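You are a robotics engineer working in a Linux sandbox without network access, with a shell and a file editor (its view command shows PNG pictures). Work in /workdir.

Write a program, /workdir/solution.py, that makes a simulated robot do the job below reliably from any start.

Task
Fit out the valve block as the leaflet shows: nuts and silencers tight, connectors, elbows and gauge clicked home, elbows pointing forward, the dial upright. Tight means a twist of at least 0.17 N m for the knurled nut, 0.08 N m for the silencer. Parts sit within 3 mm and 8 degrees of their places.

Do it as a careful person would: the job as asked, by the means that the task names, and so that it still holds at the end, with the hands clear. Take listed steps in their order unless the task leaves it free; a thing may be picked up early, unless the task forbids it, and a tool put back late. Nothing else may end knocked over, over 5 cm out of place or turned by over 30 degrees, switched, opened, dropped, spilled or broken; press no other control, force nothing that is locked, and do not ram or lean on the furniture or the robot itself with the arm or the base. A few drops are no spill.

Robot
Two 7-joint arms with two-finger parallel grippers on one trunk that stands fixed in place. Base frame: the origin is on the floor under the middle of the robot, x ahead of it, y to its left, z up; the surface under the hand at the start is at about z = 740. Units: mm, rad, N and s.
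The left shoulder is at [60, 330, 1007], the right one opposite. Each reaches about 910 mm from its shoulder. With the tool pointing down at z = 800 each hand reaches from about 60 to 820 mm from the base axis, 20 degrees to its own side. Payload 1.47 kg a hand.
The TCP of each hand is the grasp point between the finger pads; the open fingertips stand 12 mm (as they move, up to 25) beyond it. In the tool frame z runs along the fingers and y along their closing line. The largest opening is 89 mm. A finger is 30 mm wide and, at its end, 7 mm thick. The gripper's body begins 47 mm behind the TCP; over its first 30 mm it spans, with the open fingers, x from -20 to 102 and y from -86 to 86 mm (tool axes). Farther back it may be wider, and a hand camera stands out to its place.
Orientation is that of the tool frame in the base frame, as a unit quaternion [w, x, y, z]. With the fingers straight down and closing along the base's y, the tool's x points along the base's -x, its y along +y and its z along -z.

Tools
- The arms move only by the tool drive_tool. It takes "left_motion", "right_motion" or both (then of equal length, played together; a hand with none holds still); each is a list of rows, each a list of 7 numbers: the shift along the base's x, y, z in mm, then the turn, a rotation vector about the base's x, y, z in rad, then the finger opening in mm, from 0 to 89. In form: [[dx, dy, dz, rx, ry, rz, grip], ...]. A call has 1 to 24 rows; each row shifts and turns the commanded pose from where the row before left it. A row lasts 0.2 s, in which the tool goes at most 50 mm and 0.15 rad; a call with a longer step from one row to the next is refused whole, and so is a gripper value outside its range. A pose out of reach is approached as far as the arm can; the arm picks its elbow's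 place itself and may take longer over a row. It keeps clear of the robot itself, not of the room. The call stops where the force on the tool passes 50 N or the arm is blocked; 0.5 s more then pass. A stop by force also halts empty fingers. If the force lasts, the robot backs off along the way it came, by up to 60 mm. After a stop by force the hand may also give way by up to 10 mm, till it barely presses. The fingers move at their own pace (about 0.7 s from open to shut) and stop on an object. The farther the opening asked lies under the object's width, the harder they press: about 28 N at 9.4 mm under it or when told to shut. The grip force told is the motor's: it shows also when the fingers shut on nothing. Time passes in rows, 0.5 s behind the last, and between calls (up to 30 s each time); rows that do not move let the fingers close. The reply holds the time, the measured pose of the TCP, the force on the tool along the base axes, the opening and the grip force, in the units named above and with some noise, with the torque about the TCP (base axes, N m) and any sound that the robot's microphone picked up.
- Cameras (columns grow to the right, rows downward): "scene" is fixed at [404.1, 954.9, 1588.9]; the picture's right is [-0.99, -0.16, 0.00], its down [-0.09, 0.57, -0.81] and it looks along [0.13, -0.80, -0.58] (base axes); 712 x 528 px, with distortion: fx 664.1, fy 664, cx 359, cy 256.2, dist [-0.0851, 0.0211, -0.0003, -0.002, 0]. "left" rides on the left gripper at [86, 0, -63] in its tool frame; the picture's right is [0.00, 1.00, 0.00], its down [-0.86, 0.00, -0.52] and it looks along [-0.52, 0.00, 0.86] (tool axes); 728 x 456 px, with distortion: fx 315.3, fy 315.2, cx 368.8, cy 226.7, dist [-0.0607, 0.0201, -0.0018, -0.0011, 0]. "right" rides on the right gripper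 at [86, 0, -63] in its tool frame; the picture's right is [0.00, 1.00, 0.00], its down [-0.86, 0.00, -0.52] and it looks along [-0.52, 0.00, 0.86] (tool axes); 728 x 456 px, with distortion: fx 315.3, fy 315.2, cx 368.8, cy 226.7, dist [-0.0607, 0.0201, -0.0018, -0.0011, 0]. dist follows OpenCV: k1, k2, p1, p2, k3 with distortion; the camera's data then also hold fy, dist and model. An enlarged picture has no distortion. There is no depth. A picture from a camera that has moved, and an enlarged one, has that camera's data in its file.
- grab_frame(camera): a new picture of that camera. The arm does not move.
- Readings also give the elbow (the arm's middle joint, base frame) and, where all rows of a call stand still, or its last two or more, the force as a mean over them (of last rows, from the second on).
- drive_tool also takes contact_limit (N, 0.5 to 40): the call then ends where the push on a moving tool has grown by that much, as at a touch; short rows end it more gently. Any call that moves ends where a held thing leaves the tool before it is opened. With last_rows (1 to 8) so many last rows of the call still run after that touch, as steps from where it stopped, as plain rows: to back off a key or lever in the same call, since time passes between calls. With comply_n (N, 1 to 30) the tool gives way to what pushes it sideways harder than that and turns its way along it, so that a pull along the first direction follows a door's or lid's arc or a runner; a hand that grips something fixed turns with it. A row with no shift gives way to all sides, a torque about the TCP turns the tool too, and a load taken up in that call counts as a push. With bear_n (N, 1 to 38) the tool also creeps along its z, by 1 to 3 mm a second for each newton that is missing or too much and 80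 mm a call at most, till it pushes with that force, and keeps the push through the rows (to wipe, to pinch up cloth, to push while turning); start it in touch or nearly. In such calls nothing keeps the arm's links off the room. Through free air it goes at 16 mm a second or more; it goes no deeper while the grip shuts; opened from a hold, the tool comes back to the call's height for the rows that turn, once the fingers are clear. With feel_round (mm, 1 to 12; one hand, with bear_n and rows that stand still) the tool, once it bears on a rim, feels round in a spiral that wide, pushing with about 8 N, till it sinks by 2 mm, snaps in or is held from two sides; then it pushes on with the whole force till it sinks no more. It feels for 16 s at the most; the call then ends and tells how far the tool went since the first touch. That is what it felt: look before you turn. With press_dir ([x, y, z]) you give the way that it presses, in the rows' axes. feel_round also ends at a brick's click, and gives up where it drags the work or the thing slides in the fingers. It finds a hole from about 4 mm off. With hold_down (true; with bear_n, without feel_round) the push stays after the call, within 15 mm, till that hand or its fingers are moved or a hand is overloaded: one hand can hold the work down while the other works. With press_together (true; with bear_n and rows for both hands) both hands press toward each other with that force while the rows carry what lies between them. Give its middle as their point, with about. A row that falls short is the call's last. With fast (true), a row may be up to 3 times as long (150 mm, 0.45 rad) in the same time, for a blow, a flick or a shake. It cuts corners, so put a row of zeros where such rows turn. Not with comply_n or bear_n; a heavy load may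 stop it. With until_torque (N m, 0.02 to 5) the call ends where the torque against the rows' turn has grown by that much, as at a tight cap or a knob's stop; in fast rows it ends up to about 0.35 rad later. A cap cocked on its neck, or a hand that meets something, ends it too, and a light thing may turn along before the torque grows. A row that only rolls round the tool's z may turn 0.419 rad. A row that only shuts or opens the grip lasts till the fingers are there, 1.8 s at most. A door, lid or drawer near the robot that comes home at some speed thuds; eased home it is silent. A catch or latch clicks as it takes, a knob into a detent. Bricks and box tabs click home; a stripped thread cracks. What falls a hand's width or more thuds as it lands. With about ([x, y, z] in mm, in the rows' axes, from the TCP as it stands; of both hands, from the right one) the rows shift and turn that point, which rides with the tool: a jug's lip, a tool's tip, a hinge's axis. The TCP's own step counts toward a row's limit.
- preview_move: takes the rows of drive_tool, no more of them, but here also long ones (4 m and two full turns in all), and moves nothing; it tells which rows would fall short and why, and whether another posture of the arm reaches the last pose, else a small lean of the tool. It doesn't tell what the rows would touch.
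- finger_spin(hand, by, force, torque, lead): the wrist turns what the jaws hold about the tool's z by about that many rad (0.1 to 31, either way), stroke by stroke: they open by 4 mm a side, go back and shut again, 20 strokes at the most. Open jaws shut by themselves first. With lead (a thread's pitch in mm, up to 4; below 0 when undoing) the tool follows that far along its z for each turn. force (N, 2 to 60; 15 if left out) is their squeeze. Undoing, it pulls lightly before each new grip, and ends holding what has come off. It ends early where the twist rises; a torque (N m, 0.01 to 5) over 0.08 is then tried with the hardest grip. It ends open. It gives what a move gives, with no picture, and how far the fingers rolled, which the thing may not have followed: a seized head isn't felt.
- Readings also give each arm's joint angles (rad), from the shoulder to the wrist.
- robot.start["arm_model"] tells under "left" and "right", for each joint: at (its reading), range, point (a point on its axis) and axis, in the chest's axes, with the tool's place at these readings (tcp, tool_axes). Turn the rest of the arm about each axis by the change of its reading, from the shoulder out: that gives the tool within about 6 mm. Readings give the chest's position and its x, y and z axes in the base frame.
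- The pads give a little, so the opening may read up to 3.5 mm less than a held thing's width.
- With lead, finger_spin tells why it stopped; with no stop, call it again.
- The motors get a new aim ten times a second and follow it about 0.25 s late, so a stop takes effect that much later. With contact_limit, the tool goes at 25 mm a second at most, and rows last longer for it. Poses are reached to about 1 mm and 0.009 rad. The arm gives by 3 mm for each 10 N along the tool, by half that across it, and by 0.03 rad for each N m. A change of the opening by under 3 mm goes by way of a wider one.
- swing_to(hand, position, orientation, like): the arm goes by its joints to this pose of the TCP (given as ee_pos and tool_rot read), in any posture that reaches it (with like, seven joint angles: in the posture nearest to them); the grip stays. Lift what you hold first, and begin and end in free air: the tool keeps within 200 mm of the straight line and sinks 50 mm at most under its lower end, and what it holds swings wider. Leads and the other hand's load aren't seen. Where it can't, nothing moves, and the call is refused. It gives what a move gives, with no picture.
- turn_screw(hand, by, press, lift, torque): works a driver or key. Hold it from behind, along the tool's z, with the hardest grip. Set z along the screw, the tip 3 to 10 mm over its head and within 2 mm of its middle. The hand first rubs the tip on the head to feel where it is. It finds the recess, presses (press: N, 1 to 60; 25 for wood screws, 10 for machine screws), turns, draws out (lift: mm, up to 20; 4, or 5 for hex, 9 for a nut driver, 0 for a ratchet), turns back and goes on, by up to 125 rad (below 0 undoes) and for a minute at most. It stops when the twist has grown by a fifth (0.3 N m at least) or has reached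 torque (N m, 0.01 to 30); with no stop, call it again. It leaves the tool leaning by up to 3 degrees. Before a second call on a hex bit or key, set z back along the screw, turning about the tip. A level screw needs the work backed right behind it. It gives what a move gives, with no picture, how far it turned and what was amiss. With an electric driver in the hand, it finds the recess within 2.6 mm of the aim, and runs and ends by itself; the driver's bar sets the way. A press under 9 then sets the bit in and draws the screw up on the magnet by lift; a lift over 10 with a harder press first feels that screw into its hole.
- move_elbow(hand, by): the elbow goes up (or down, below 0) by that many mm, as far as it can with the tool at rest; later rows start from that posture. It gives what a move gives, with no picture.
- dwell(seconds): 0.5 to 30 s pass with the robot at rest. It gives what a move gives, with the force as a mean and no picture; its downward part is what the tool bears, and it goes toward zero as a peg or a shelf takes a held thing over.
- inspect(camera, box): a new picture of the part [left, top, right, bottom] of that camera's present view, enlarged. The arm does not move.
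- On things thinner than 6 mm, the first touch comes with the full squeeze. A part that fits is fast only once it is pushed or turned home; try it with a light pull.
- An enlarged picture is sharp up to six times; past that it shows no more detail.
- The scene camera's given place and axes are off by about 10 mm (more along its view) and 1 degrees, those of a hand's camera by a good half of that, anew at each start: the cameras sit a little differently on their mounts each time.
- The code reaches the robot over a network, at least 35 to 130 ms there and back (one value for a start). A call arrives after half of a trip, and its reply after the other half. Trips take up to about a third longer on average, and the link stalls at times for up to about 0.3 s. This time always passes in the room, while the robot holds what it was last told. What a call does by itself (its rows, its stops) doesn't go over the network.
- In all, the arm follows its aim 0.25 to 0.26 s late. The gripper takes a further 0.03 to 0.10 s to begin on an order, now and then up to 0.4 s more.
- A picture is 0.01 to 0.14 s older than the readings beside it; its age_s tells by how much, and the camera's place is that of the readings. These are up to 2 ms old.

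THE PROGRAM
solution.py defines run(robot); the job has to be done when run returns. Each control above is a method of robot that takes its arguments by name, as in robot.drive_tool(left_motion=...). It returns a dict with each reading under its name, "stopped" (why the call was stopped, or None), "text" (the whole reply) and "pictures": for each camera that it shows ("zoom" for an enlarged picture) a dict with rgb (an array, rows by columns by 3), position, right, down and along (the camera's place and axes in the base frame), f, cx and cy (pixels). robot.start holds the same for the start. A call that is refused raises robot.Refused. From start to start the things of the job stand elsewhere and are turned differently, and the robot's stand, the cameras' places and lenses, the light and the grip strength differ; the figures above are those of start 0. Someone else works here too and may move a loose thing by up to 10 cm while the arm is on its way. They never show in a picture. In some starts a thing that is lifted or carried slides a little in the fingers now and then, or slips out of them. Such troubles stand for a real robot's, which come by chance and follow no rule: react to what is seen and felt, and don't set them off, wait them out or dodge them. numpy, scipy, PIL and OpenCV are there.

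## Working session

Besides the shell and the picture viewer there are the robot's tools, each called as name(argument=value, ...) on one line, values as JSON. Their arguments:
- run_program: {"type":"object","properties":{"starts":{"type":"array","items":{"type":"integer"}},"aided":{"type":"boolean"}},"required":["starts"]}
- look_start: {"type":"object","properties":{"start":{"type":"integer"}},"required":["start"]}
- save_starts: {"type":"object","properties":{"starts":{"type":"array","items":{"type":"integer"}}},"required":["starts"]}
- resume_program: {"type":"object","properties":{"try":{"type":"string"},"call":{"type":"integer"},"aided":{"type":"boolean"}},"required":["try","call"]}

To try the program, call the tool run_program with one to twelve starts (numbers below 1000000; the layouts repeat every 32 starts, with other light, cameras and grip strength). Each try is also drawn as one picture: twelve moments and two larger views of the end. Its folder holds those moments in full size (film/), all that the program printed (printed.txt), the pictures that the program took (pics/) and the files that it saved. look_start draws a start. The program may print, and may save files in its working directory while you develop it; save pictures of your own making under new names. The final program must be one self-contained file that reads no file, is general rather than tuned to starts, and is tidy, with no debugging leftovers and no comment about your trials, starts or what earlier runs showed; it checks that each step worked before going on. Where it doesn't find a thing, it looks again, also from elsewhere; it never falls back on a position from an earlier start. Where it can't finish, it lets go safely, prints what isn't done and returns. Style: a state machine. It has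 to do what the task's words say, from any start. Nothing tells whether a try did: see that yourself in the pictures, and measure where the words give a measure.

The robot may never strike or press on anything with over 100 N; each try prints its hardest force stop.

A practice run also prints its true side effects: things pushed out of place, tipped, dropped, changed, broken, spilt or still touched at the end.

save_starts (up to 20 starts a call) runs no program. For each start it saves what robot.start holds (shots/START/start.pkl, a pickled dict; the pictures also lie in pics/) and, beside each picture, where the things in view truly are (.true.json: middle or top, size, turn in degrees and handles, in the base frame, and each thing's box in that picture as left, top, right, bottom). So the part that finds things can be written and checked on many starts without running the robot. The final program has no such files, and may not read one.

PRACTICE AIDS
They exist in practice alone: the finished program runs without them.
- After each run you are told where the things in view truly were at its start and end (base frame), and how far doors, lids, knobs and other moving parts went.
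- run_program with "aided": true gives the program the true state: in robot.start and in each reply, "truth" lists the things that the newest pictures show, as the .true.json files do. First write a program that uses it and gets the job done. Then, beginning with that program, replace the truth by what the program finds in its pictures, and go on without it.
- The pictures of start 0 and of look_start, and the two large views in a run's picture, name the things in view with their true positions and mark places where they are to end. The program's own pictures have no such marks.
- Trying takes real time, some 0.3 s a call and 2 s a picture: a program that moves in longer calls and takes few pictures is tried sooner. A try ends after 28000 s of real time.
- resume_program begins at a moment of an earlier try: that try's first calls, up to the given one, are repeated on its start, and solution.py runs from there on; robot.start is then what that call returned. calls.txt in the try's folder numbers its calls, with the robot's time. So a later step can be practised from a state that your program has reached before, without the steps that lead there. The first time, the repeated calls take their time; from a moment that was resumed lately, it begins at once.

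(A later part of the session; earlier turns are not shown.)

```bash
cd /workdir; ls; wc -l src/*.py tmp/*.py; cat src/a_head.py src/b_shape.py src/c_models.py
```

```text
__pycache__
data
mont.py
pics
runs
shots
solution.py
src
start0
tmp
    97 src/a_head.py
    84 src/b_shape.py
    70 src/c_models.py
    33 src/c_parts.py
    94 src/c_zkinds.py
    63 src/d_hand.py
    66 src/e_view.py
   148 src/f_colour.py
   137 src/g_edges.py
    31 src/h_calib.py
    61 src/h_layout.py
    69 src/i_chain.py
    65 src/j_room.py
    96 src/k_arm.py
   165 src/l_find.py
    96 src/l_world.py
   145 src/m_pilot.py
   167 src/n_plan.py
    42 src/x0.py
    55 src/xe.py
    63 src/xk.py
     3 src/xlog.py
    28 src/xs.py
    10 tmp/a.py
    19 tmp/arm.py
    58 tmp/ba.py
    78 tmp/core0.py
    14 tmp/crops.py
    10 tmp/det.py
     9 tmp/ed.py
    19 tmp/em.py
    23 tmp/fb.py
    30 tmp/fp.py
    29 tmp/fp2.py
    42 tmp/lib.py
    21 tmp/plan.py
    11 tmp/plot.py
    14 tmp/prep.py
    10 tmp/show.py
    10 tmp/stats.py
  2285 total
"""Fits out the valve block as its leaflet shows.

The hand cameras are calibrated on the block and the rack, the loose parts are found by fitting
solid models to the pictures, and a state machine brings them to the block one by one, in the
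leaflet's order. Lengths are in mm, angles in rad, poses are 4 x 4 matrices in the block's frame.
"""
import copy
import functools
import itertools
import math
import re
from dataclasses import dataclass, field

import cv2
import numpy as np
from scipy.optimize import least_squares
from scipy.spatial import ConvexHull
from scipy.spatial.transform import Rotation

cv2.setNumThreads(1)

X, Y, Z = np.eye(3)
HERE = np.eye(4)
DOWN = np.diag([-1.0, 1.0, -1.0, 1.0])      # the tool, fingers down and closing along y


# ------------------------------------------------------------------------------------ poses

def frame(rotation=None, position=(0, 0, 0)):
    pose = np.eye(4)
    if rotation is not None:
        pose[:3, :3] = rotation
    pose[:3, 3] = position
    return pose


def shift(x=0.0, y=0.0, z=0.0):
    return frame(position=(x, y, z))


def turn(vector):
    """The rotation about a rotation vector, as a pose."""
    return frame(cv2.Rodrigues(np.array(vector, float))[0])


def turn_of(pose):
    return Rotation.from_matrix(pose[..., :3, :3]).as_rotvec()


def inverse(pose):
    return frame(pose[:3, :3].T, -pose[:3, :3].T @ pose[:3, 3])


def apply(pose, points):
    return np.asarray(points) @ pose[:3, :3].T + pose[:3, 3]


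def nudge(pose, step, centre):
    """The pose shifted by step[:3] and turned by step[3:] about a point."""
    return shift(*(centre + step[:3])) @ turn(step[3:]) @ shift(*-centre) @ pose


def raised(pose, height):
    return shift(z=height) @ pose


def norm(vectors):
    return np.linalg.norm(vectors, axis=-1)


def unit(vectors):
    return vectors / np.maximum(norm(vectors), 1e-9)[..., None]


def align(start, end):
    """The least rotation that takes one direction to another."""
    axis = np.cross(start, end)
    if norm(axis) < 1e-6:
        axis = np.cross(start, X if abs(start[0]) < 0.9 else Y)
    return turn(unit(axis) * math.acos(np.clip(np.dot(start, end), -1, 1)))


def wrap(angle, period=2 * math.pi):
    return (angle + period / 2) % period - period / 2


def heading(vector):
    return math.atan2(vector[1], vector[0])


def sphere_points(count):
    k = np.arange(count) + 0.5
    height, around = 1 - 2 * k / count, k * math.pi * (3 - math.sqrt(5))
    radius = np.sqrt(1 - height ** 2)
    return np.stack([radius * np.cos(around), radius * np.sin(around), height], 1)


# ----------------------------------------------------------------------------------- shapes

class Solid:
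    """A convex piece of one colour. Pieces of the same name show no edge where they meet."""

    def __init__(self, corners, colour, name=None, edged=True):
        self.corners = np.asarray(corners, float)
        self.colour = colour
        self.name = name or colour
        self.edged = edged
        self.hull = ConvexHull(self.corners)
        self.planes = np.unique(self.hull.equations.round(5), axis=0)


def box(x, y, z, bevel=0.0):
    """Corners of a box over three ranges, with rounded edges if a bevel is given."""
    limits = np.array([x, y, z], float)
    signs = np.array(list(itertools.product((-1, 1), repeat=3)))
    cores = limits.mean(1) + signs * ((limits[:, 1] - limits[:, 0]) / 2 - bevel)
    if not bevel:
        return cores
    fan = unit(np.array(list(itertools.product((0, 1), repeat=3))[1:], float))
    return (cores[:, None] + bevel * signs[:, None] * fan).reshape(-1, 3)


def lathe(profile, at=(0, 0), sides=24):
    """Corners of a body turned about z, from its (radius, z) pairs."""
    around = np.arange(sides) * 2 * math.pi / sides
    return np.array([[at[0] + r * math.cos(a), at[1] + r * math.sin(a), z]
                     for r, z in profile for a in around])


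def rod(radius, low, high, at=(0, 0), sides=24):
    return lathe([(radius, low), (radius, high)], at, sides)


def disc(radius, z, at=(0, 0), sides=24):
    """A mark on a level face: a hole's mouth or a dial."""
    return rod(radius, z - 0.04, z + 0.04, at, sides)


class Shape:
    """A rigid thing made of solids."""

    def __init__(self, solids):
        self.solids = solids
        self.corners = np.vstack([s.corners for s in solids])
        self.centre = (self.corners.min(0) + self.corners.max(0)) / 2
        self.radius = norm(self.corners - self.centre).max()
        self.planes = np.vstack([s.planes for s in solids]).astype(np.float32)
        self.starts = np.cumsum([0] + [len(s.planes) for s in solids[:-1]])
        names = [s.name for s in solids]
        self.labels = np.array([names.index(n) for n in names] + [-1])

    def cast(self, eye, points):
        """For rays from the eye through points: the solid met first (or -1) and how far along."""
        slope = self.planes[:, :3] @ (points - eye).astype(np.float32).T
        slope[slope == 0] = 1e-9
        reach = -(self.planes[:, :3] @ eye.astype(np.float32) + self.planes[:, 3])[:, None] / slope
        enter = np.maximum.reduceat(np.where(slope < 0, reach, 0), self.starts)
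        leave = np.minimum.reduceat(np.where(slope > 0, reach, np.inf), self.starts)
        enter[enter >= leave] = np.inf
        depth = enter.min(0)
        return np.where(np.isfinite(depth), enter.argmin(0), -1), depth

    def distances(self, points):
        """About how far each point lies outside each solid (below 0: inside)."""
        heights = self.planes[:, :3] @ points.astype(np.float32).T + self.planes[:, 3:]
        return np.maximum.reduceat(heights, self.starts)


def hidden(eye, points, blockers):
    """Which points one of the (shape, pose) pairs hides from the eye."""
    covered = np.zeros(len(points), bool)
    rays = unit(points - eye)
    for shape, pose in blockers:
        towards = apply(pose, shape.centre) - eye
        near = ~covered & (norm(np.cross(rays, towards)) < shape.radius)
        if near.any():
            back = inverse(pose)
            covered[near] = shape.cast(apply(back, eye), apply(back, points[near]))[1] < 1
    return covered


# ------------------------------------------------------------------------- the workplace
# The block's frame lies in the middle of its top face, x to the back and y to the left.

BENCH_Z = -30.0
BLOCK_OVER_FLOOR = 770.0
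RACK_X, RACK_TOP = -150.0, -10.0
STATIONS = (81.0, 27.0, -27.0, -81.0)
STEM_X, PORT_X, PORT_HEIGHT = 28.0, -36.0, 3.0
SILENCER_PORTS = ((28.0, 130.0), (28.0, -130.0))
GAUGE_PORT = (-28.0, 130.0)
RACK_HOLES = ((135, 5.3), (90, 3.7), (45, 3.7), (0, 3.7), (-45, 3.7), (-90, 5.3), (-145, 4.7))
RACK_SCREWS = [(RACK_X + x, y) for x in (-18, 18) for y in (-168, 153)]


def fixture_shape():
    """The valve block and the rack, which are both screwed to the bench."""
    rack = (RACK_X - 25, RACK_X + 25), (-175, 160)
    solids = [Solid(box((-50, 50), (-150, 150), (BENCH_Z, -0.1)), "metal", edged=False),
              Solid(box((-50, 50), (-150, 150), (-0.1, 0)), "metal", "top"),
              Solid(box(*rack, (BENCH_Z, RACK_TOP - 0.1)), "cream", edged=False),
              Solid(box(*rack, (RACK_TOP - 0.1, RACK_TOP)), "cream", "top"),
              Solid(rod(7.5, 0, PORT_HEIGHT, GAUGE_PORT, 16), "black"),
              Solid(rod(9.5, 0, 7, (-28, -130), 8), "busy", edged=False),
              Solid(rod(6, 0, 19, (-28, -130), 8), "busy", edged=False),
              Solid(box((-12, 12), (-170, 170), (BENCH_Z, -24)), "metal", edged=False)]
    for y in STATIONS:
        solids += [Solid(rod(6.5, 0, PORT_HEIGHT, (PORT_X, y), 16), "black"),
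                   Solid(rod(5, 0, 32, (STEM_X, y), 16), "metal", "stem"),
                   Solid(lathe([(4, 31), (4, 44), (3, 45)], (STEM_X, y), 12), "metal", "stem")]
    solids += [Solid(disc(5.15, 0, at, 16), "dark") for at in SILENCER_PORTS]
    solids += [Solid(disc(r, RACK_TOP, (RACK_X, y), 16), "dark") for y, r in RACK_HOLES]
    solids += [Solid(rod(2.7, RACK_TOP, RACK_TOP + 0.9, at, 12), "dark") for at in RACK_SCREWS]
    return Shape(solids)


FIXTURE = fixture_shape()
FIXTURE_MARKS = np.array([(PORT_X, y, 2) for y in STATIONS] + [(*GAUGE_PORT, 2)]
                         + [(*at, 0) for at in SILENCER_PORTS]
                         + [(RACK_X, y, RACK_TOP) for y, _ in RACK_HOLES]
                         + [(*at, RACK_TOP) for at in RACK_SCREWS])
BENCH = Shape([Solid(box((-273, 500), (-403, 800), (-60, BENCH_Z)), "bench")])
# The controller and the plugs of its leads.
BYSTANDERS = Shape([Solid(box((55, 145), (395, 750), (BENCH_Z, 35)), "busy")] + [
    Solid(box((x - 11, x + 11), (y, 750), (BENCH_Z, -16)), "busy")
    for x, y in ((1, 449), (-54, 474), (-107, 439), (-162, 479), (-215, 482))])
# The wall, its light switch and the wiring chart.
ROOM = Shape([Solid(box((-900, 600), (-500, -417), (BENCH_Z, 900)), "busy"),
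              Solid(box((-680, -560), (-420, -395), (340, 470)), "busy"),
              Solid(box((195, 400), (485, 900), (BENCH_Z, 270)), "busy")])

# The frames of the leaflet and the trays lie on the bench: under the page's lower edge, and in the middle.
PAGE = shift(z=4.5) @ turn(math.radians(30) * Y)
LEAFLET = Shape([Solid(apply(PAGE, box((0, 0.1), (-210, 210), (0, 297))), "busy", "page"),
                 Solid(np.vstack([apply(PAGE, box((0.1, 8), (-215, 215), (0, 300))),
                                  box((0.5, 175), (-215, 215), (0, 1))]), "busy", edged=False)])
ELBOWS_ON_PAGE = apply(PAGE, [(0, y, 31.5) for y in (-105.5, -124.7, -143.9, -163)])
TRAY_FLOOR, TRAY_RIM = 4.0, 10.0


def tray_shape(colour):
    rounded = np.vstack([rod(10, 0, TRAY_RIM, (x, y), 16) for x in (-110, 110) for y in (-57, 57)])
    solids = [Solid(rounded * (1, 1, TRAY_FLOOR / TRAY_RIM), colour)]
    for side in (-1, 1):
        solids += [Solid(rounded[side * rounded[:, 0] > 115], colour), Solid(rounded[side * rounded[:, 1] > 62], colour)]
    return Shape(solids)


TRAYS = {colour: tray_shape(colour) for colour in ("yellow", "navy")}
```

```bash
cd /workdir; cat src/c_parts.py src/c_zkinds.py src/d_hand.py src/e_view.py
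```

```text
# --------------------------------------------------------------------------------- the parts
# A part's frame lies where it meets its seat, with z up and its front towards -x.

def elbow_shape(colour):
    outlet = shift(z=14.6) @ turn(-math.pi / 2 * Y)
    return Shape([Solid(box((-7, 7), (-7, 7), (0, 22), 2.4), colour),
                  Solid(lathe([(3, 1), (3, -11.5), (2.1, -12.7)], sides=12), "pale", "stem"),
                  Solid(apply(outlet, lathe([(6.25, 5), (6.25, 16.4), (5.7, 17)], sides=16)), colour),
                  Solid(apply(outlet, rod(5.6, 16, 19.6, sides=16)), "pale", "collet"),
                  Solid(apply(outlet, disc(3, 19.7, sides=12)), "black")])


SILENCER = Shape([Solid(lathe([(4.65, 1), (4.65, -5.8), (3.65, -7)], sides=16), "white", "stub"),
                  Solid(rod(10.4, 0, 11.8), "white", "collar"),
                  Solid(lathe([(9, 5), (9, 33.2), (8.2, 35), (6.4, 35.8)]), "white")])
COIL = Shape([Solid(box((-15, 15), (-15, 15), (0, 34)), "black"),
              Solid(box((-42, -14), (-12, 12), (0, 12)), "black"),
              Solid(lathe([(7.4, 11), (7.4, 17.4), (6, 18.8)], (-30, 0), 16), "brass"),
              Solid(disc(5.3, 34, sides=16), "dark")])
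NUT = Shape([Solid(rod(12.25, 2.5, 12.9), "brass", "knurl"),
             Solid(rod(12.25, 12.9, 13), "brass"),
             Solid(rod(8, 0, 3, sides=12), "brass", "knurl"),
             Solid(disc(4.35, 13, sides=16), "dark")])
CONNECTOR = Shape([Solid(box((-11, 11), (-11, 11), (0, 22), 0.6), "grey"),
                   Solid(lathe([(6, 21), (6, 28), (5.5, 28.6)], sides=16), "grey", "gland"),
                   Solid(disc(4.5, 28.7, sides=16), "black")])
GAUGE = Shape([Solid(lathe([(19, 0), (20, 1), (20, 14), (19, 15)], sides=32), "black"),
               Solid(rod(18, 15, 15.7, sides=32), "white"),
               Solid(lathe([(3.9, 1), (3.9, -18), (2.9, -19.3)], sides=12), "brass"),
               Solid(rod(1.5, 15, 16.2, sides=10), "black", "hub"),
               Solid(apply(turn(0.75 * math.pi * Z), box((-3, 13.5), (-0.45, 0.45), (15.8, 16))), "red")])


@dataclass
class Hold:
    """A way to take a part between the pads."""
    middle: tuple       # the point midway between the pads
    width: float
    turns: list         # of the tool, before it is tilted about its closing line
    depths: tuple       # how far the fingertips may reach past the middle, the best first


class Kind:
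    """A kind of part: its shape, how many there are, and how it can lie still."""

    SIDES = sphere_points(200).astype(np.float32)

    def __init__(self, name, shape, count, colours, rests, period, holds, holes=()):
        self.name, self.shape, self.count = name, shape, count
        self.colours = colours          # those by which it is noticed
        self.rests = rests              # turns that stand or lay it on a level face
        self.period = period            # the turn about z after which it looks the same, 0 if round
        self.holds = holds              # see Hold
        self.holes = holes              # radii of the rack's holes that take its stem; without any, it has a flat foot

    def looks(self):
        """From each of SIDES: points spread over what shows of the part, their colours, and its area."""
        shape, steps = self.shape, np.linspace(-1, 1, 29) * self.shape.radius
        screen = level_grid(steps, steps, 0).reshape(-1, 3)
        palette = np.array([PALETTE.index(solid.colour) for solid in shape.solids])
        points, colours, areas = [], [], []
        for side in self.SIDES:
            eye, through = shape.centre + 250 * side, shape.centre + apply(align(Z, side), screen)
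            solids, depths = shape.cast(eye, through)
            hits = np.flatnonzero(solids >= 0)
            areas.append(len(hits) * (steps[1] - steps[0]) ** 2)
            hits = hits[np.linspace(0, len(hits) - 1, 56).round().astype(int)]
            points.append(eye + (through[hits] - eye) * depths[hits, None])
            colours.append(palette[solids[hits]])
        return np.float32(points), np.array(colours), np.float32(areas)

    def heart(self):
        """The middle of what shows the colours by which the part is noticed."""
        points, colours, _ = self.looks
        return points[np.isin(colours, [PALETTE.index(colour) for colour in self.colours])].mean(0)

    def tips(self):
        """The corners that the part can rest on."""
        return np.float32(self.shape.corners[np.unique((self.SIDES @ self.shape.corners.T).argmax(1))])


UPRIGHT, ON_BACK, UPSIDE_DOWN = (turn(k * math.pi / 2 * Y) for k in (0, 1, 2))
ON_SIDES = [turn(k * math.pi / 2 * X) for k in (1, -1)]
ALL_ROUND = [turn(k * math.pi / 12 * Z) @ DOWN for k in range(24)]
ALONG_X, ALONG_Y, ALONG_Z = ALL_ROUND[6::12], ALL_ROUND[::12], [side @ DOWN for side in ON_SIDES]
ELBOW_HOLDS = [Hold((-2, 0, 12.5), 14, ALONG_Y, (8, 5)), Hold((-6.3, 0, 17), 26.6, ALONG_X, (4.5, 2.5, 1)),
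               Hold((0, 0, 4.65), 34.7, ALONG_Z, (5, 3)), Hold((0, 0, -6), 6, ALL_ROUND[::2], (4.5,))]
KINDS = {kind.name: kind for kind in (
    Kind("coil", COIL, 4, ["black"], [UPRIGHT], 2 * math.pi,
         [Hold((-3, 0, 22), 30, ALONG_Y, (10, 4)), Hold((0, 0, 27), 30, ALONG_X, (5.5,))]),
    Kind("gauge", GAUGE, 1, ["black", "white"], [UPRIGHT], 2 * math.pi,
         [Hold((0, 0, 7.5), 40, ALL_ROUND, (5.5, 3.5))], (4.7, 5.3)),
    Kind("nut", NUT, 4, ["brass"], [UPRIGHT], 0, [Hold((0, 0, 8), 24.5, ALL_ROUND, (5, 3))]),
    Kind("red elbow", elbow_shape("red"), 2, ["red"], ON_SIDES + [UPSIDE_DOWN], 2 * math.pi, ELBOW_HOLDS, (3.7,)),
    Kind("blue elbow", elbow_shape("blue"), 2, ["blue"], ON_SIDES + [UPSIDE_DOWN], 2 * math.pi, ELBOW_HOLDS, (3.7,)),
    Kind("silencer", SILENCER, 2, ["white"], [UPRIGHT], 0, [Hold((0, 0, 23), 18, ALL_ROUND, (9, 5))], (5.3,)),
    Kind("connector", CONNECTOR, 4, ["grey"], [UPRIGHT], math.pi / 2,
         [Hold((0, 0, 13), 22, ALONG_X + ALONG_Y, (9, 5, 1))]))}


@dataclass(eq=False)
class Seat:
    """A place on the block for a part."""
    kind: Kind
    pose: np.ndarray
    entry: float                # how far over its seat the part first touches
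    joint: str                  # "slide", "click" or "screw"
    torque: float = 0.0         # what a screwed part is tightened to, with a margin

    def __str__(self):
        return f"the {self.kind.name} at y = {self.pose[1, 3]:.0f}"


def leaflet_steps(elbow_colours):
    """The seats, in the order of the leaflet's steps."""
    return ([Seat(KINDS["silencer"], shift(*at), 7, "screw", 0.13) for at in SILENCER_PORTS]
            + [Seat(KINDS["coil"], shift(STEM_X, y), 45, "slide") for y in STATIONS]
            + [Seat(KINDS["nut"], shift(STEM_X, y, 34), 11, "screw", 0.25) for y in STATIONS]
            + [Seat(KINDS["connector"], shift(STEM_X - 30, y, 12), 6.8, "click") for y in STATIONS]
            + [Seat(KINDS[colour + " elbow"], shift(PORT_X, y, PORT_HEIGHT), 12.7, "click")
               for y, colour in zip(STATIONS, elbow_colours)]
            + [Seat(KINDS["gauge"], shift(*GAUGE_PORT, 10), 12.3, "click")])


# ---------------------------------------------------------------------------------- the hand

CAMERA_IN_TOOL = frame(np.array([[0, -0.85603, -0.51693], [1, 0, 0], [0, -0.51693, 0.85603]]), (86, 0, -63))
WIDEST = 89.0


def fingertip(opening):
    """How far the fingertips stand beyond the TCP: they ride on links 55 mm long."""
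    return math.sqrt(55 ** 2 - (opening / 2 - 9) ** 2) - 30


def finger_pieces(opening):
    """Corners of the pads, their backs and the links, in the tool frame."""
    tip, gap = fingertip(opening), opening / 2
    knee_y, knee_z = 51 + 0.44 * opening, -35 - 0.35 * opening
    link = [(x, y, z) for x in (-13, 13) for y, z in
            ((gap + 3, tip - 46), (gap + 13, tip - 39), (knee_y, knee_z + 2), (knee_y, knee_z - 6), (30, -85))]
    left = [box((-15, 15), (gap, gap + 7), (tip - 40, tip)),
            box((-8, 8), (gap + 6, gap + 13), (tip - 46, tip - 7.5)), np.array(link)]
    return left + [piece * (1, -1, 1) for piece in left]


HAND_BODY = [np.vstack([box((-25, 25), (-50, 50), (-48, -47)), box((-36, 36), (-46, 46), (-150, -120))]),
             rod(39, -215, -150, sides=8),
             box((-56, -30), (-18, 18), (-122, -79)),
             box((72, 107), (-15, 15), (-97, -57)),
             np.vstack([box((30, 40), (-8, 8), (-128, -114)), box((72, 82), (-8, 8), (-97, -83))])]


def skin(pieces, spacing):
    """Points along the edges and across the faces of convex pieces."""
    points = []
    for corners in pieces:
        triangles = corners[ConvexHull(corners).simplices]
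        for start, end in zip(triangles.reshape(-1, 3), np.roll(triangles, 1, 1).reshape(-1, 3)):
            points.append(np.linspace(start, end, int(norm(end - start) / spacing) + 2))
    points = np.vstack(pieces + points)
    return points[np.unique((points / (0.8 * spacing)).round(), axis=0, return_index=True)[1]]


@functools.lru_cache(None)
def hand_points(opening):
    """Points all over the hand, widely spaced."""
    return skin(finger_pieces(opening) + HAND_BODY, 20)


@functools.lru_cache(None)
def pad_points(opening):
    """Points on the pads and their backs, closely spaced."""
    pieces = finger_pieces(opening)
    return skin(pieces[:2] + pieces[3:5], 4)


@functools.lru_cache(None)
def body_points(opening):
    """Points on the rest of the hand."""
    return np.vstack([skin(finger_pieces(opening)[2::3], 10), skin(HAND_BODY, 16)])


def finger_shape(opening):
    return Shape([Solid(piece, "black") for piece in finger_pieces(opening)])


# ----------------------------------------------------------------------------------- pictures

class View:
    """A picture without distortion, and the pose of the camera that took it."""

    def __init__(self, picture, arm):
        self.rgb = picture["rgb"]
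        self.arm, self.opening = arm, arm.opening
        self.focal = float(picture["f"])
        self.middle = np.array([picture["cx"], picture["cy"]], float)
        self.size = np.array(self.rgb.shape[1::-1])
        axes = np.stack([picture["right"], picture["down"], picture["along"]], 1)
        self.told = frame(Rotation.from_matrix(axes).as_matrix(), picture["position"])
        self.settle()

    def settle(self):
        """Takes over what is known by now of the robot's stand and of the camera."""
        self.pose = self.arm.base @ self.told @ self.arm.mount
        self.tool = self.arm.base @ self.told @ inverse(CAMERA_IN_TOOL)
        self.tint = self.arm.tint
        self.clear = np.ones(self.rgb.shape[:2], np.uint8)
        for piece in finger_pieces(self.opening):
            grown = piece + 1.5 * np.sign(piece - piece.mean(0))
            seen = apply(inverse(self.pose) @ self.tool, grown)
            seen[:, 2] = np.maximum(seen[:, 2], 15)
            outline = cv2.convexHull((seen[:, :2] / seen[:, 2:] * self.focal + self.middle).astype(np.int32))
            cv2.fillConvexPoly(self.clear, outline, 0)

    @property
    def eye(self):
        return self.pose[:3, 3]

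    def project(self, points):
        seen = apply(inverse(self.pose), points)
        return seen[..., :2] / np.maximum(seen[..., 2:], 1.0) * self.focal + self.middle

    def rays(self, pixels):
        flat = (np.asarray(pixels, float) - self.middle) / self.focal
        return np.concatenate([flat, np.ones_like(flat[..., :1])], -1) @ self.pose[:3, :3].T

    def on_level(self, pixels, z):
        rays = self.rays(pixels)
        return self.eye + rays * ((z - self.eye[2]) / np.minimum(rays[..., 2:], -1e-3))

    def scale_at(self, point):
        """Pixels to the mm."""
        return self.focal / max((point - self.eye) @ self.pose[:3, 2], 1.0)

    def shows(self, pixels, margin=0, past_fingers=True):
        inside = ((pixels >= margin) & (pixels < self.size - 1 - margin)).all(-1)
        if past_fingers:
            u, v = np.moveaxis(np.clip(pixels, 0, self.size - 1).astype(int), -1, 0)
            inside &= self.clear[v, u] > 0
        return inside

    def sample(self, image, points, outside=0):
        """An image of this view at a 2D array of points in space."""
        return cv2.remap(image, self.project(points).astype(np.float32), None, cv2.INTER_LINEAR,
                         borderValue=outside)


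def level_grid(xs, ys, z):
    x, y = np.meshgrid(xs, ys, indexing="ij")
    return np.stack([x, y, np.full_like(x, z, dtype=float)], -1)
```

```bash
cd /workdir; cat src/f_colour.py src/g_edges.py src/h_calib.py src/h_layout.py
```

```text
# ------------------------------------------------------------------------------------ colours

BENCH_RGB = np.array([86.0, 106.0, 92.0])
# A pixel's tone is its log brightness, log red over green and log blue over green, once the bench has
# BENCH_RGB. Each colour has a few shades (lit, in shadow, in glare): share, mean tone, spread of the tone.
COLOURS = {
    "bench": [(0.73, 4.50, -0.20, -0.14, 0.22, 0.03, 0.03),
              (0.17, 4.00, -0.17, -0.15, 0.29, 0.03, 0.04),
              (0.10, 4.75, -0.17, -0.10, 0.17, 0.03, 0.02)],
    "yellow": [(0.70, 4.56, 0.20, -1.17, 0.17, 0.02, 0.15),
               (0.18, 4.77, 0.17, -0.81, 0.17, 0.02, 0.11),
               (0.12, 4.05, 0.25, -1.19, 0.34, 0.03, 0.17)],
    "navy": [(0.59, 4.27, -0.36, 0.43, 0.16, 0.03, 0.03),
             (0.27, 4.20, -0.31, 0.39, 0.26, 0.03, 0.03),
             (0.13, 4.01, -0.26, 0.34, 0.48, 0.04, 0.04)],
    "cream": [(0.89, 5.13, 0.03, -0.11, 0.15, 0.02, 0.02),
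              (0.11, 5.18, 0.02, -0.10, 0.14, 0.03, 0.03)],
    "metal": [(0.78, 4.63, 0.09, -0.17, 0.20, 0.02, 0.03),
              (0.17, 5.00, 0.05, -0.10, 0.23, 0.03, 0.04),
              (0.05, 4.30, -0.04, -0.15, 0.29, 0.07, 0.04)],
    "dark": [(0.76, 3.88, 0.07, -0.18, 0.44, 0.04, 0.06),
             (0.24, 2.45, 0.02, -0.02, 0.19, 0.07, 0.07)],
    "black": [(0.51, 3.43, 0.06, -0.05, 0.27, 0.03, 0.04),
              (0.44, 3.15, 0.04, -0.09, 0.48, 0.06, 0.07),
              (0.05, 3.11, 0.15, -0.32, 0.34, 0.05, 0.10)],
    "brass": [(0.56, 4.24, 0.27, -0.76, 0.18, 0.03, 0.05),
              (0.22, 4.42, 0.21, -0.67, 0.30, 0.03, 0.06),
              (0.17, 3.65, 0.09, -0.71, 0.28, 0.10, 0.15),
              (0.05, 5.01, 0.12, -0.52, 0.24, 0.04, 0.10)],
    "grey": [(0.60, 4.48, -0.02, -0.00, 0.25, 0.03, 0.03),
             (0.35, 3.98, -0.01, -0.06, 0.29, 0.05, 0.04),
             (0.04, 4.27, -0.04, 0.05, 0.39, 0.02, 0.04)],
    "white": [(0.57, 5.17, 0.03, -0.06, 0.20, 0.02, 0.03),
              (0.24, 4.59, 0.05, -0.13, 0.32, 0.03, 0.05),
              (0.16, 5.29, 0.00, -0.03, 0.15, 0.03, 0.03),
              (0.02, 4.49, 0.12, -0.29, 0.19, 0.03, 0.06)],
    "pale": [(0.51, 4.95, 0.02, -0.08, 0.22, 0.03, 0.03),
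             (0.32, 4.49, 0.04, -0.12, 0.31, 0.03, 0.04),
             (0.17, 4.43, 0.06, -0.11, 0.48, 0.11, 0.12)],
    "red": [(0.63, 4.16, 1.17, -0.13, 0.19, 0.08, 0.03),
            (0.19, 3.63, 0.99, -0.17, 0.31, 0.18, 0.06),
            (0.18, 4.54, 0.86, -0.05, 0.22, 0.15, 0.03)],
    "blue": [(0.53, 4.31, -0.53, 0.61, 0.21, 0.06, 0.03),
             (0.28, 4.21, -0.43, 0.54, 0.40, 0.06, 0.04),
             (0.19, 4.32, -0.29, 0.43, 0.60, 0.08, 0.07)],
}
PALETTE = list(COLOURS) + ["busy"]      # busy: things of any colour
TONE_AXES = np.arange(2.3, 5.6, 0.1), np.arange(-0.8, 1.4, 0.02), np.arange(-1.6, 0.8, 0.02)
STRAY = -1.5                            # the log likelihood of a tone that nothing explains


def likeness_table():
    """The log likelihood of each tone under each colour."""
    table = []
    for shades in COLOURS.values():
        density = 1e-4
        for share, *numbers in shades:
            bells = [np.exp(-0.5 * ((axis - mean) / spread) ** 2) / (2.507 * spread)
                     for axis, mean, spread in zip(TONE_AXES, numbers[:3], numbers[3:])]
            density = density + share * np.einsum("i,j,k", *bells)
        table.append(np.float32(np.log(density)).ravel())
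    return np.array(table + [np.max(table, 0)])


LIKENESS = likeness_table()


def tones(rgb, tint):
    red, green, blue = np.moveaxis(np.log(rgb * np.float32(tint) + 10), -1, 0)
    return (red + green + blue) / 3, red - green, blue - green


def tone_codes(rgb, tint):
    """The pixels' columns in LIKENESS."""
    codes = 0
    for values, axis in zip(tones(rgb, tint), TONE_AXES):
        steps = (values - float(axis[0])) / float(axis[1] - axis[0]) + 0.5
        codes = codes * len(axis) + np.clip(steps, 0, len(axis) - 1).astype(np.int32)
    return codes


def camera_tint(views):
    """The factors that give the front strip of the bench its known colour in one camera's pictures."""
    strip = level_grid(np.arange(-265, -185, 4.0), np.arange(-390, 400, 4.0), BENCH_Z)
    return BENCH_RGB / np.median(np.vstack([v.sample(v.rgb, strip)[v.shows(v.project(strip))] for v in views]), 0)


class Evidence:
    """A view at half size, with the depth and the colour that the known things have in it."""

    def __init__(self, view, items):
        self.view = view
        width, height = view.size // 2
        small = cv2.resize(view.rgb[:2 * height, :2 * width], (width, height), interpolation=cv2.INTER_AREA)
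        self.codes = tone_codes(small, view.tint)
        self.rays = np.float32(view.rays(2 * np.indices((width, height)).T + 0.5))
        self.depth = np.where(view.clear[:2 * height:2, :2 * width:2], 9e3, 0).astype(np.float32)
        self.depth[[0, -1]] = self.depth[:, [0, -1]] = 0
        self.colours = np.full((height, width), PALETTE.index("busy"), np.uint8)
        self.background = None
        self.paint(items)

    def paint(self, items):
        """Adds things to what is known."""
        for shape, pose in items:
            for solid in shape.solids:
                pixels = np.clip(self.view.project(apply(pose, solid.corners)) / 2, 0, self.depth.shape[::-1])
                (left, top), (right, bottom) = pixels.min(0).astype(int), np.ceil(pixels.max(0)).astype(int)
                if left < right and top < bottom:
                    self.paint_solid(solid, pose, np.s_[top:bottom + 1, left:right + 1])
        nearby = [spread(self.colours, np.ones((3, 3))) for spread in (cv2.dilate, cv2.erode)]
        self.background = np.maximum(np.max([LIKENESS[colours, self.codes] for colours in (self.colours, *nearby)], 0), STRAY)

    def paint_solid(self, solid, pose, window):
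        planes, rays = np.float32(solid.planes @ inverse(pose)), self.rays[window]
        slope = planes[:, :3] @ rays.reshape(-1, 3).T + np.float32(1e-12)
        reach = -np.float32(planes[:, :3] @ self.view.eye + planes[:, 3])[:, None] / slope
        enter = np.where(slope < 0, reach, 0).max(0).reshape(rays.shape[:2])
        leave = np.where(slope > 0, reach, np.inf).min(0).reshape(rays.shape[:2])
        nearer = (enter < leave) & (enter < self.depth[window])
        self.depth[window][nearer] = enter[nearer]
        self.colours[window][nearer] = PALETTE.index(solid.colour)

    def locate(self, points):
        """The pixels of points, as indices into the flattened picture, and which points are in sight."""
        back = np.float32(inverse(self.view.pose))
        x, y, z = np.moveaxis(points @ back[:3, :3].T + back[:3, 3], -1, 0)
        scale = np.float32(self.view.focal / 2) / np.maximum(z, 1)
        height, width = self.depth.shape
        u, v = (np.clip(along * scale + np.float32(middle / 2 + 0.25), 0, size - 1).astype(np.int32)
                for along, middle, size in zip((x, y), self.view.middle, (width, height)))
        pixels = v * width + u
        return pixels, self.depth.ravel()[pixels] > np.maximum(z - 3, 0)

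    def gain(self, colours, pixels):
        """How much better colours explain pixels than the known things do, from -1 to 1."""
        return np.clip((LIKENESS[colours, self.codes.ravel()[pixels]] - self.background.ravel()[pixels]) / 3, -1, 1)


def colour_drop(view, profile, colours):
    """Favours the places along lines across an outline where the shape's colour ends."""
    if view.tint is None:
        return 1.0
    likes = LIKENESS[np.array([PALETTE.index(colour) for colour in colours])[:, None], tone_codes(profile, view.tint)]
    inside = np.clip((likes + 3) / 6, 0, 1)
    return 0.3 + np.maximum(np.roll(inside, 4, 1) - np.roll(inside, -4, 1), 0)


# ------------------------------------------------------------------------------ edge fitting

def outline(view, shape, pose, count, blockers=(), in_hand=False):
    """Points on the edges that a view should show of a shape: places, outward normals, solids."""
    rims = []
    for index, solid in enumerate(shape.solids):
        if not solid.edged:
            continue
        corners = apply(pose, solid.corners)
        pixels = view.project(corners)
        start = cv2.convexHull(pixels.astype(np.float32), returnPoints=False)[:, 0]
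        if len(start) > 2:
            end = np.roll(start, -1)
            rims.append(np.column_stack([corners[start], corners[end], pixels[end] - pixels[start],
                                         np.full(len(start), index)]))
    rims = np.vstack(rims)
    lengths = norm(rims[:, 3:6] - rims[:, :3])
    ends = np.cumsum(lengths)
    along = (np.arange(count) + 0.5) * ends[-1] / count
    rim = np.searchsorted(ends, along)
    share = ((ends[rim] - along) / lengths[rim])[:, None]
    points = rims[rim, :3] * share + rims[rim, 3:6] * (1 - share)
    normals = unit(rims[rim, 7:5:-1] * (1, -1))
    owners = rims[rim, 8].astype(int)
    keep = view.shows(view.project(points), 4, not in_hand)
    points, normals, owners = points[keep], normals[keep], owners[keep]
    back = inverse(pose)
    eye, outward = apply(back, view.eye), normals @ view.pose[:3, :2].T
    inner = shape.cast(eye, apply(back, points - 0.15 * outward))[0]
    outer = shape.cast(eye, apply(back, points + 0.4 * outward))[0]
    keep = (inner == owners) & (shape.labels[outer] != shape.labels[owners])
    keep[keep] = ~hidden(view.eye, points[keep], blockers)
    return points[keep], normals[keep], owners[keep]


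def nearest_edges(view, pixels, normals, colours, reach):
    """How far along its normal each point has the likeliest edge (in pixels), and how clear it is."""
    steps = np.arange(-2 * reach - 3, 2 * reach + 3.01, 0.5)
    lines = pixels[:, None] + steps[:, None] * normals[:, None]
    sideways = normals[:, None, ::-1] * (1.2, -1.2)
    profile = sum(cv2.remap(view.rgb, (lines + k * sideways).astype(np.float32), None, cv2.INTER_LINEAR,
                            borderMode=cv2.BORDER_REPLICATE).astype(np.float32) for k in (-1, 0, 1)) / 3
    profile = cv2.GaussianBlur(profile, (9, 1), 1.4)
    slope = norm(np.gradient(profile, 0.5, axis=1))
    peaks = (slope >= np.roll(slope, 1, 1)) & (slope > np.roll(slope, -1, 1))
    peaks[:, :4] = peaks[:, -4:] = False
    merit = peaks * np.minimum(slope, 20) * np.exp(-0.5 * (steps / reach) ** 2)
    merit *= colour_drop(view, profile, colours)
    best, rows = merit.argmax(1).clip(1, len(steps) - 2), np.arange(len(pixels))
    before, at, after = (slope[rows, best + k] for k in (-1, 0, 1))
    offsets = steps[best] + np.clip(0.25 * (before - after) / np.minimum(before - 2 * at + after, -1e-6), -0.5, 0.5)
    return offsets, np.minimum(1, at / 6) * (merit[rows, best] > 0)


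@dataclass
class Fit:
    pose: np.ndarray
    support: float              # the share of the expected edges that the pictures show
    information: np.ndarray     # of a shift and a turn about the shape's centre


def fit_edges(shape, guess, views, reaches, spread, count=300, blockers=(), in_hand=False):
    """Moves a shape until its edges lie on those of the pictures.

    reaches: how far to search in each round. spread: how far the guess may be off, as three
    shifts and three turns, or as a covariance matrix.
    """
    spread = np.asarray(spread, float)
    prior = np.linalg.inv(spread) if spread.ndim == 2 else np.diag(spread ** -2.0)
    anchor, pose = apply(guess, shape.centre), guess
    support, information = 0.0, np.zeros((6, 6))
    for reach in reaches:
        centre = apply(pose, shape.centre)
        information, pull, met, expected = np.zeros((6, 6)), np.zeros(6), 0.0, 0
        for view in views:
            points, normals, owners = outline(view, shape, pose, count, blockers, in_hand)
            if len(points) < 5:
                continue
            scale = view.scale_at(points.mean(0))
            colours = [shape.solids[k].colour for k in owners]
            offsets, clarity = nearest_edges(view, view.project(points), normals, colours, max(1.0, reach * scale))
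            seen = apply(inverse(view.pose), points)
            slopes = np.column_stack([normals, -(normals * seen[:, :2]).sum(1) / seen[:, 2]])
            slopes = (slopes * view.focal / seen[:, 2:]) @ view.pose[:3, :3].T
            rows = np.hstack([slopes, np.cross(points - centre, slopes)])
            noise = math.hypot(0.7, 0.25 * scale) * 2
            weights = clarity / (1 + (offsets / max(0.8, 0.7 * reach * scale)) ** 2) ** 2 / noise ** 2
            information += rows.T @ (rows * weights[:, None])
            pull += rows.T @ (weights * offsets)
            met += (clarity * (np.abs(offsets) < max(1.0, 0.5 * scale))).sum()
            expected += len(points)
        drift = np.concatenate([centre - anchor, turn_of(pose @ inverse(guess))])
        pose = nudge(pose, np.linalg.solve(information + prior, pull - prior @ drift), centre)
        support = met / max(expected, 20)
    return Fit(pose, support, information)


def match_marks(view, height, extent):
    """The likeliest poses of the fixture near its expected place, by its dark holes and rings."""
    cell, border = 2.0, 110
    side = int(extent / cell) + border
    steps = cell * np.arange(-side, side + 1)
    darkness = {}
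    for z in (1.0, RACK_TOP):
        grid = level_grid(steps, steps, height + z)
        grey = view.sample(view.rgb, grid).astype(np.float32).mean(2)
        around = cv2.morphologyEx(grey, cv2.MORPH_CLOSE, np.ones((11, 11)))
        dark = np.clip((around - grey) / (around + 20), 0, 0.35) * view.sample(view.clear, grid)
        dark = cv2.GaussianBlur(dark, (0, 0), 1.0)
        darkness[z] = cv2.dilate(dark, np.ones((3, 3))) - cv2.blur(dark, (13, 13))
    span = 2 * (side - border) + 1
    yaws = np.radians([-6, -4, -2, -1, 0, 1, 2, 4, 6])
    votes = np.zeros((len(yaws), span, span), np.float32)
    for layer, yaw in zip(votes, yaws):
        for mark in apply(turn(yaw * Z), FIXTURE_MARKS):
            i, j = np.round(mark[:2] / cell).astype(int) + border
            layer += darkness[1.0 if mark[2] > -1 else RACK_TOP][i:i + span, j:j + span]
    matches = []
    for _ in range(2):
        k, i, j = np.unravel_index(votes.argmax(), votes.shape)
        matches.append((votes[k, i, j], shift(steps[i + border], steps[j + border], height) @ turn(yaws[k] * Z)))
        votes[:, max(i - 6, 0):i + 7, max(j - 6, 0):j + 7] = -9
    return matches


def sight_fixture(view, extent):
    """The fixture's pose as one picture tells it, or None where too little of it shows."""
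    matches = [match for height in (-10, 0, 10) for match in match_marks(view, height, extent)]
    fits = []
    for _, pose in sorted(matches, key=lambda match: -match[0])[:4]:
        if view.shows(view.project(apply(pose, FIXTURE_MARKS))).sum() >= 7:
            fits.append(fit_edges(FIXTURE, pose, [view], (5, 4, 3, 2, 1.2, 0.8, 0.6), [6, 6, 8, 0.015, 0.015, 0.02], 900))
            if fits[-1].support > 0.85:
                break
    return max((fit for fit in fits if fit.support > 0.72), key=lambda fit: fit.support, default=None)


# ------------------------------------------------------------------------------- calibration

def calibrate(sightings, arms):
    """Sets the robot's stand and the cameras' mounts so that they agree best with sightings of the fixture.

    A sighting is a view and the fixture's fit in it.
    """
    slack = np.diag([0.25, 0.25, 0.25, 0.0012, 0.0012, 0.0012]) ** 2
    roots = [np.linalg.cholesky(np.linalg.inv(np.linalg.inv(fit.information + 1e-6 * np.eye(6)) + slack)).T
             for _, fit in sightings]

    def unpack(values):
        poses = [shift(*values[k:k + 3]) @ turn(values[k + 3:k + 6]) for k in (0, 6, 12)]
        return poses[0] @ arms[0].base, dict(zip(arms, poses[1:]))

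    def misfit(values):
        base, mounts = unpack(values)
        errors = [values[6:] / np.tile([5, 5, 5, 0.008, 0.008, 0.008], 2), base[2, :2] / 0.004,
                  [(inverse(base)[2, 3] - BLOCK_OVER_FLOOR) / 2.0]]
        for (view, fit), root in zip(sightings, roots):
            found = base @ view.told @ mounts[view.arm] @ inverse(view.pose) @ fit.pose
            errors.append(root @ np.concatenate([apply(found, FIXTURE.centre) - FIXTURE.centre, turn_of(found)]))
        return np.concatenate(errors)

    result = least_squares(misfit, np.zeros(18), x_scale=np.tile([1, 1, 1, 0.003, 0.003, 0.003], 3), loss="soft_l1",
                           f_scale=2.0)
    base, mounts = unpack(result.x)
    for arm in arms:
        arm.set_stand(base, mounts[arm])


# ----------------------------------------------------------------- the trays and the leaflet

def place_by_colour(views, colour, template, x_range, yaws):
    """Where on the bench a template of +1 (this colour) and -1 (any other) fits best, and how well."""
    cell = 3.0
    xs, ys = np.arange(*x_range, cell), np.arange(-560, 700, cell)
    grid = level_grid(xs, ys, BENCH_Z + 6)
    votes, counts = np.zeros((2, len(xs), len(ys)), np.float32)
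    for view in views:
        seen = view.sample(view.clear, grid)
        votes += seen * np.sign(LIKENESS[PALETTE.index(colour), tone_codes(view.sample(view.rgb, grid), view.tint)] - STRAY)
        counts += seen
    votes /= np.maximum(counts, 1)
    offsets = level_grid(*[cell * np.arange(-76, 77)] * 2, 0)
    best = -1.0, None
    for yaw in yaws:
        kernel = np.float32(template(*np.moveaxis(apply(turn(-yaw * Z), offsets)[..., :2], -1, 0)))
        scores = cv2.filter2D(votes, -1, kernel / np.abs(kernel).sum(), borderType=cv2.BORDER_CONSTANT)
        i, j = np.unravel_index(scores.argmax(), scores.shape)
        if scores[i, j] > best[0]:
            best = scores[i, j], shift(xs[i], ys[j], BENCH_Z) @ turn(yaw * Z)
    return best


def fit_on_bench(shape, found, views):
    score, pose = found
    if score < 0.45:
        return None
    return fit_edges(shape, pose, views, (4, 2.5, 1.5), [4, 4, 0.01, 1e-4, 1e-4, 0.04], 400, [(FIXTURE, HERE)]).pose


def find_tray(views, colour):
    def template(x, y):
        outside = np.maximum(np.abs(x) - 120, np.abs(y) - 67)
        return -np.sign(outside) * (np.abs(outside) < 12)

    found = place_by_colour(views, colour, template, (-300, 300), np.radians(np.arange(-90, 90, 3)))
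    return fit_on_bench(TRAYS[colour], found, views)


def find_leaflet(views):
    def template(x, y):
        outside = np.maximum(-x, np.abs(y) - 210)
        return -np.sign(outside) * (outside < 15) * (x < 15)

    found = place_by_colour(views, "white", template, (60, 330), np.radians(np.arange(-30, 30, 1.5)))
    return fit_on_bench(LEAFLET, found, views)


def read_elbow_colours(view, leaflet):
    """The elbows' colours from left to right, as the leaflet's view from above has them. None if unclear."""
    patch = np.array(list(itertools.product(np.arange(-4, 4.1), repeat=2))) @ PAGE[:3, 1:3].T
    points = apply(leaflet, ELBOWS_ON_PAGE[:, None] + patch)
    _, red, blue = tones(view.sample(view.rgb, points), view.tint)
    redness = np.clip(red - blue, -1, 1)
    redness = (redness * (np.abs(redness) > 0.45)).mean(1)
    if view.shows(view.project(points)).all() and np.abs(redness).min() > 0.08 and (redness > 0).sum() == 2:
        return ["red" if value > 0 else "blue" for value in redness]
    return None
```

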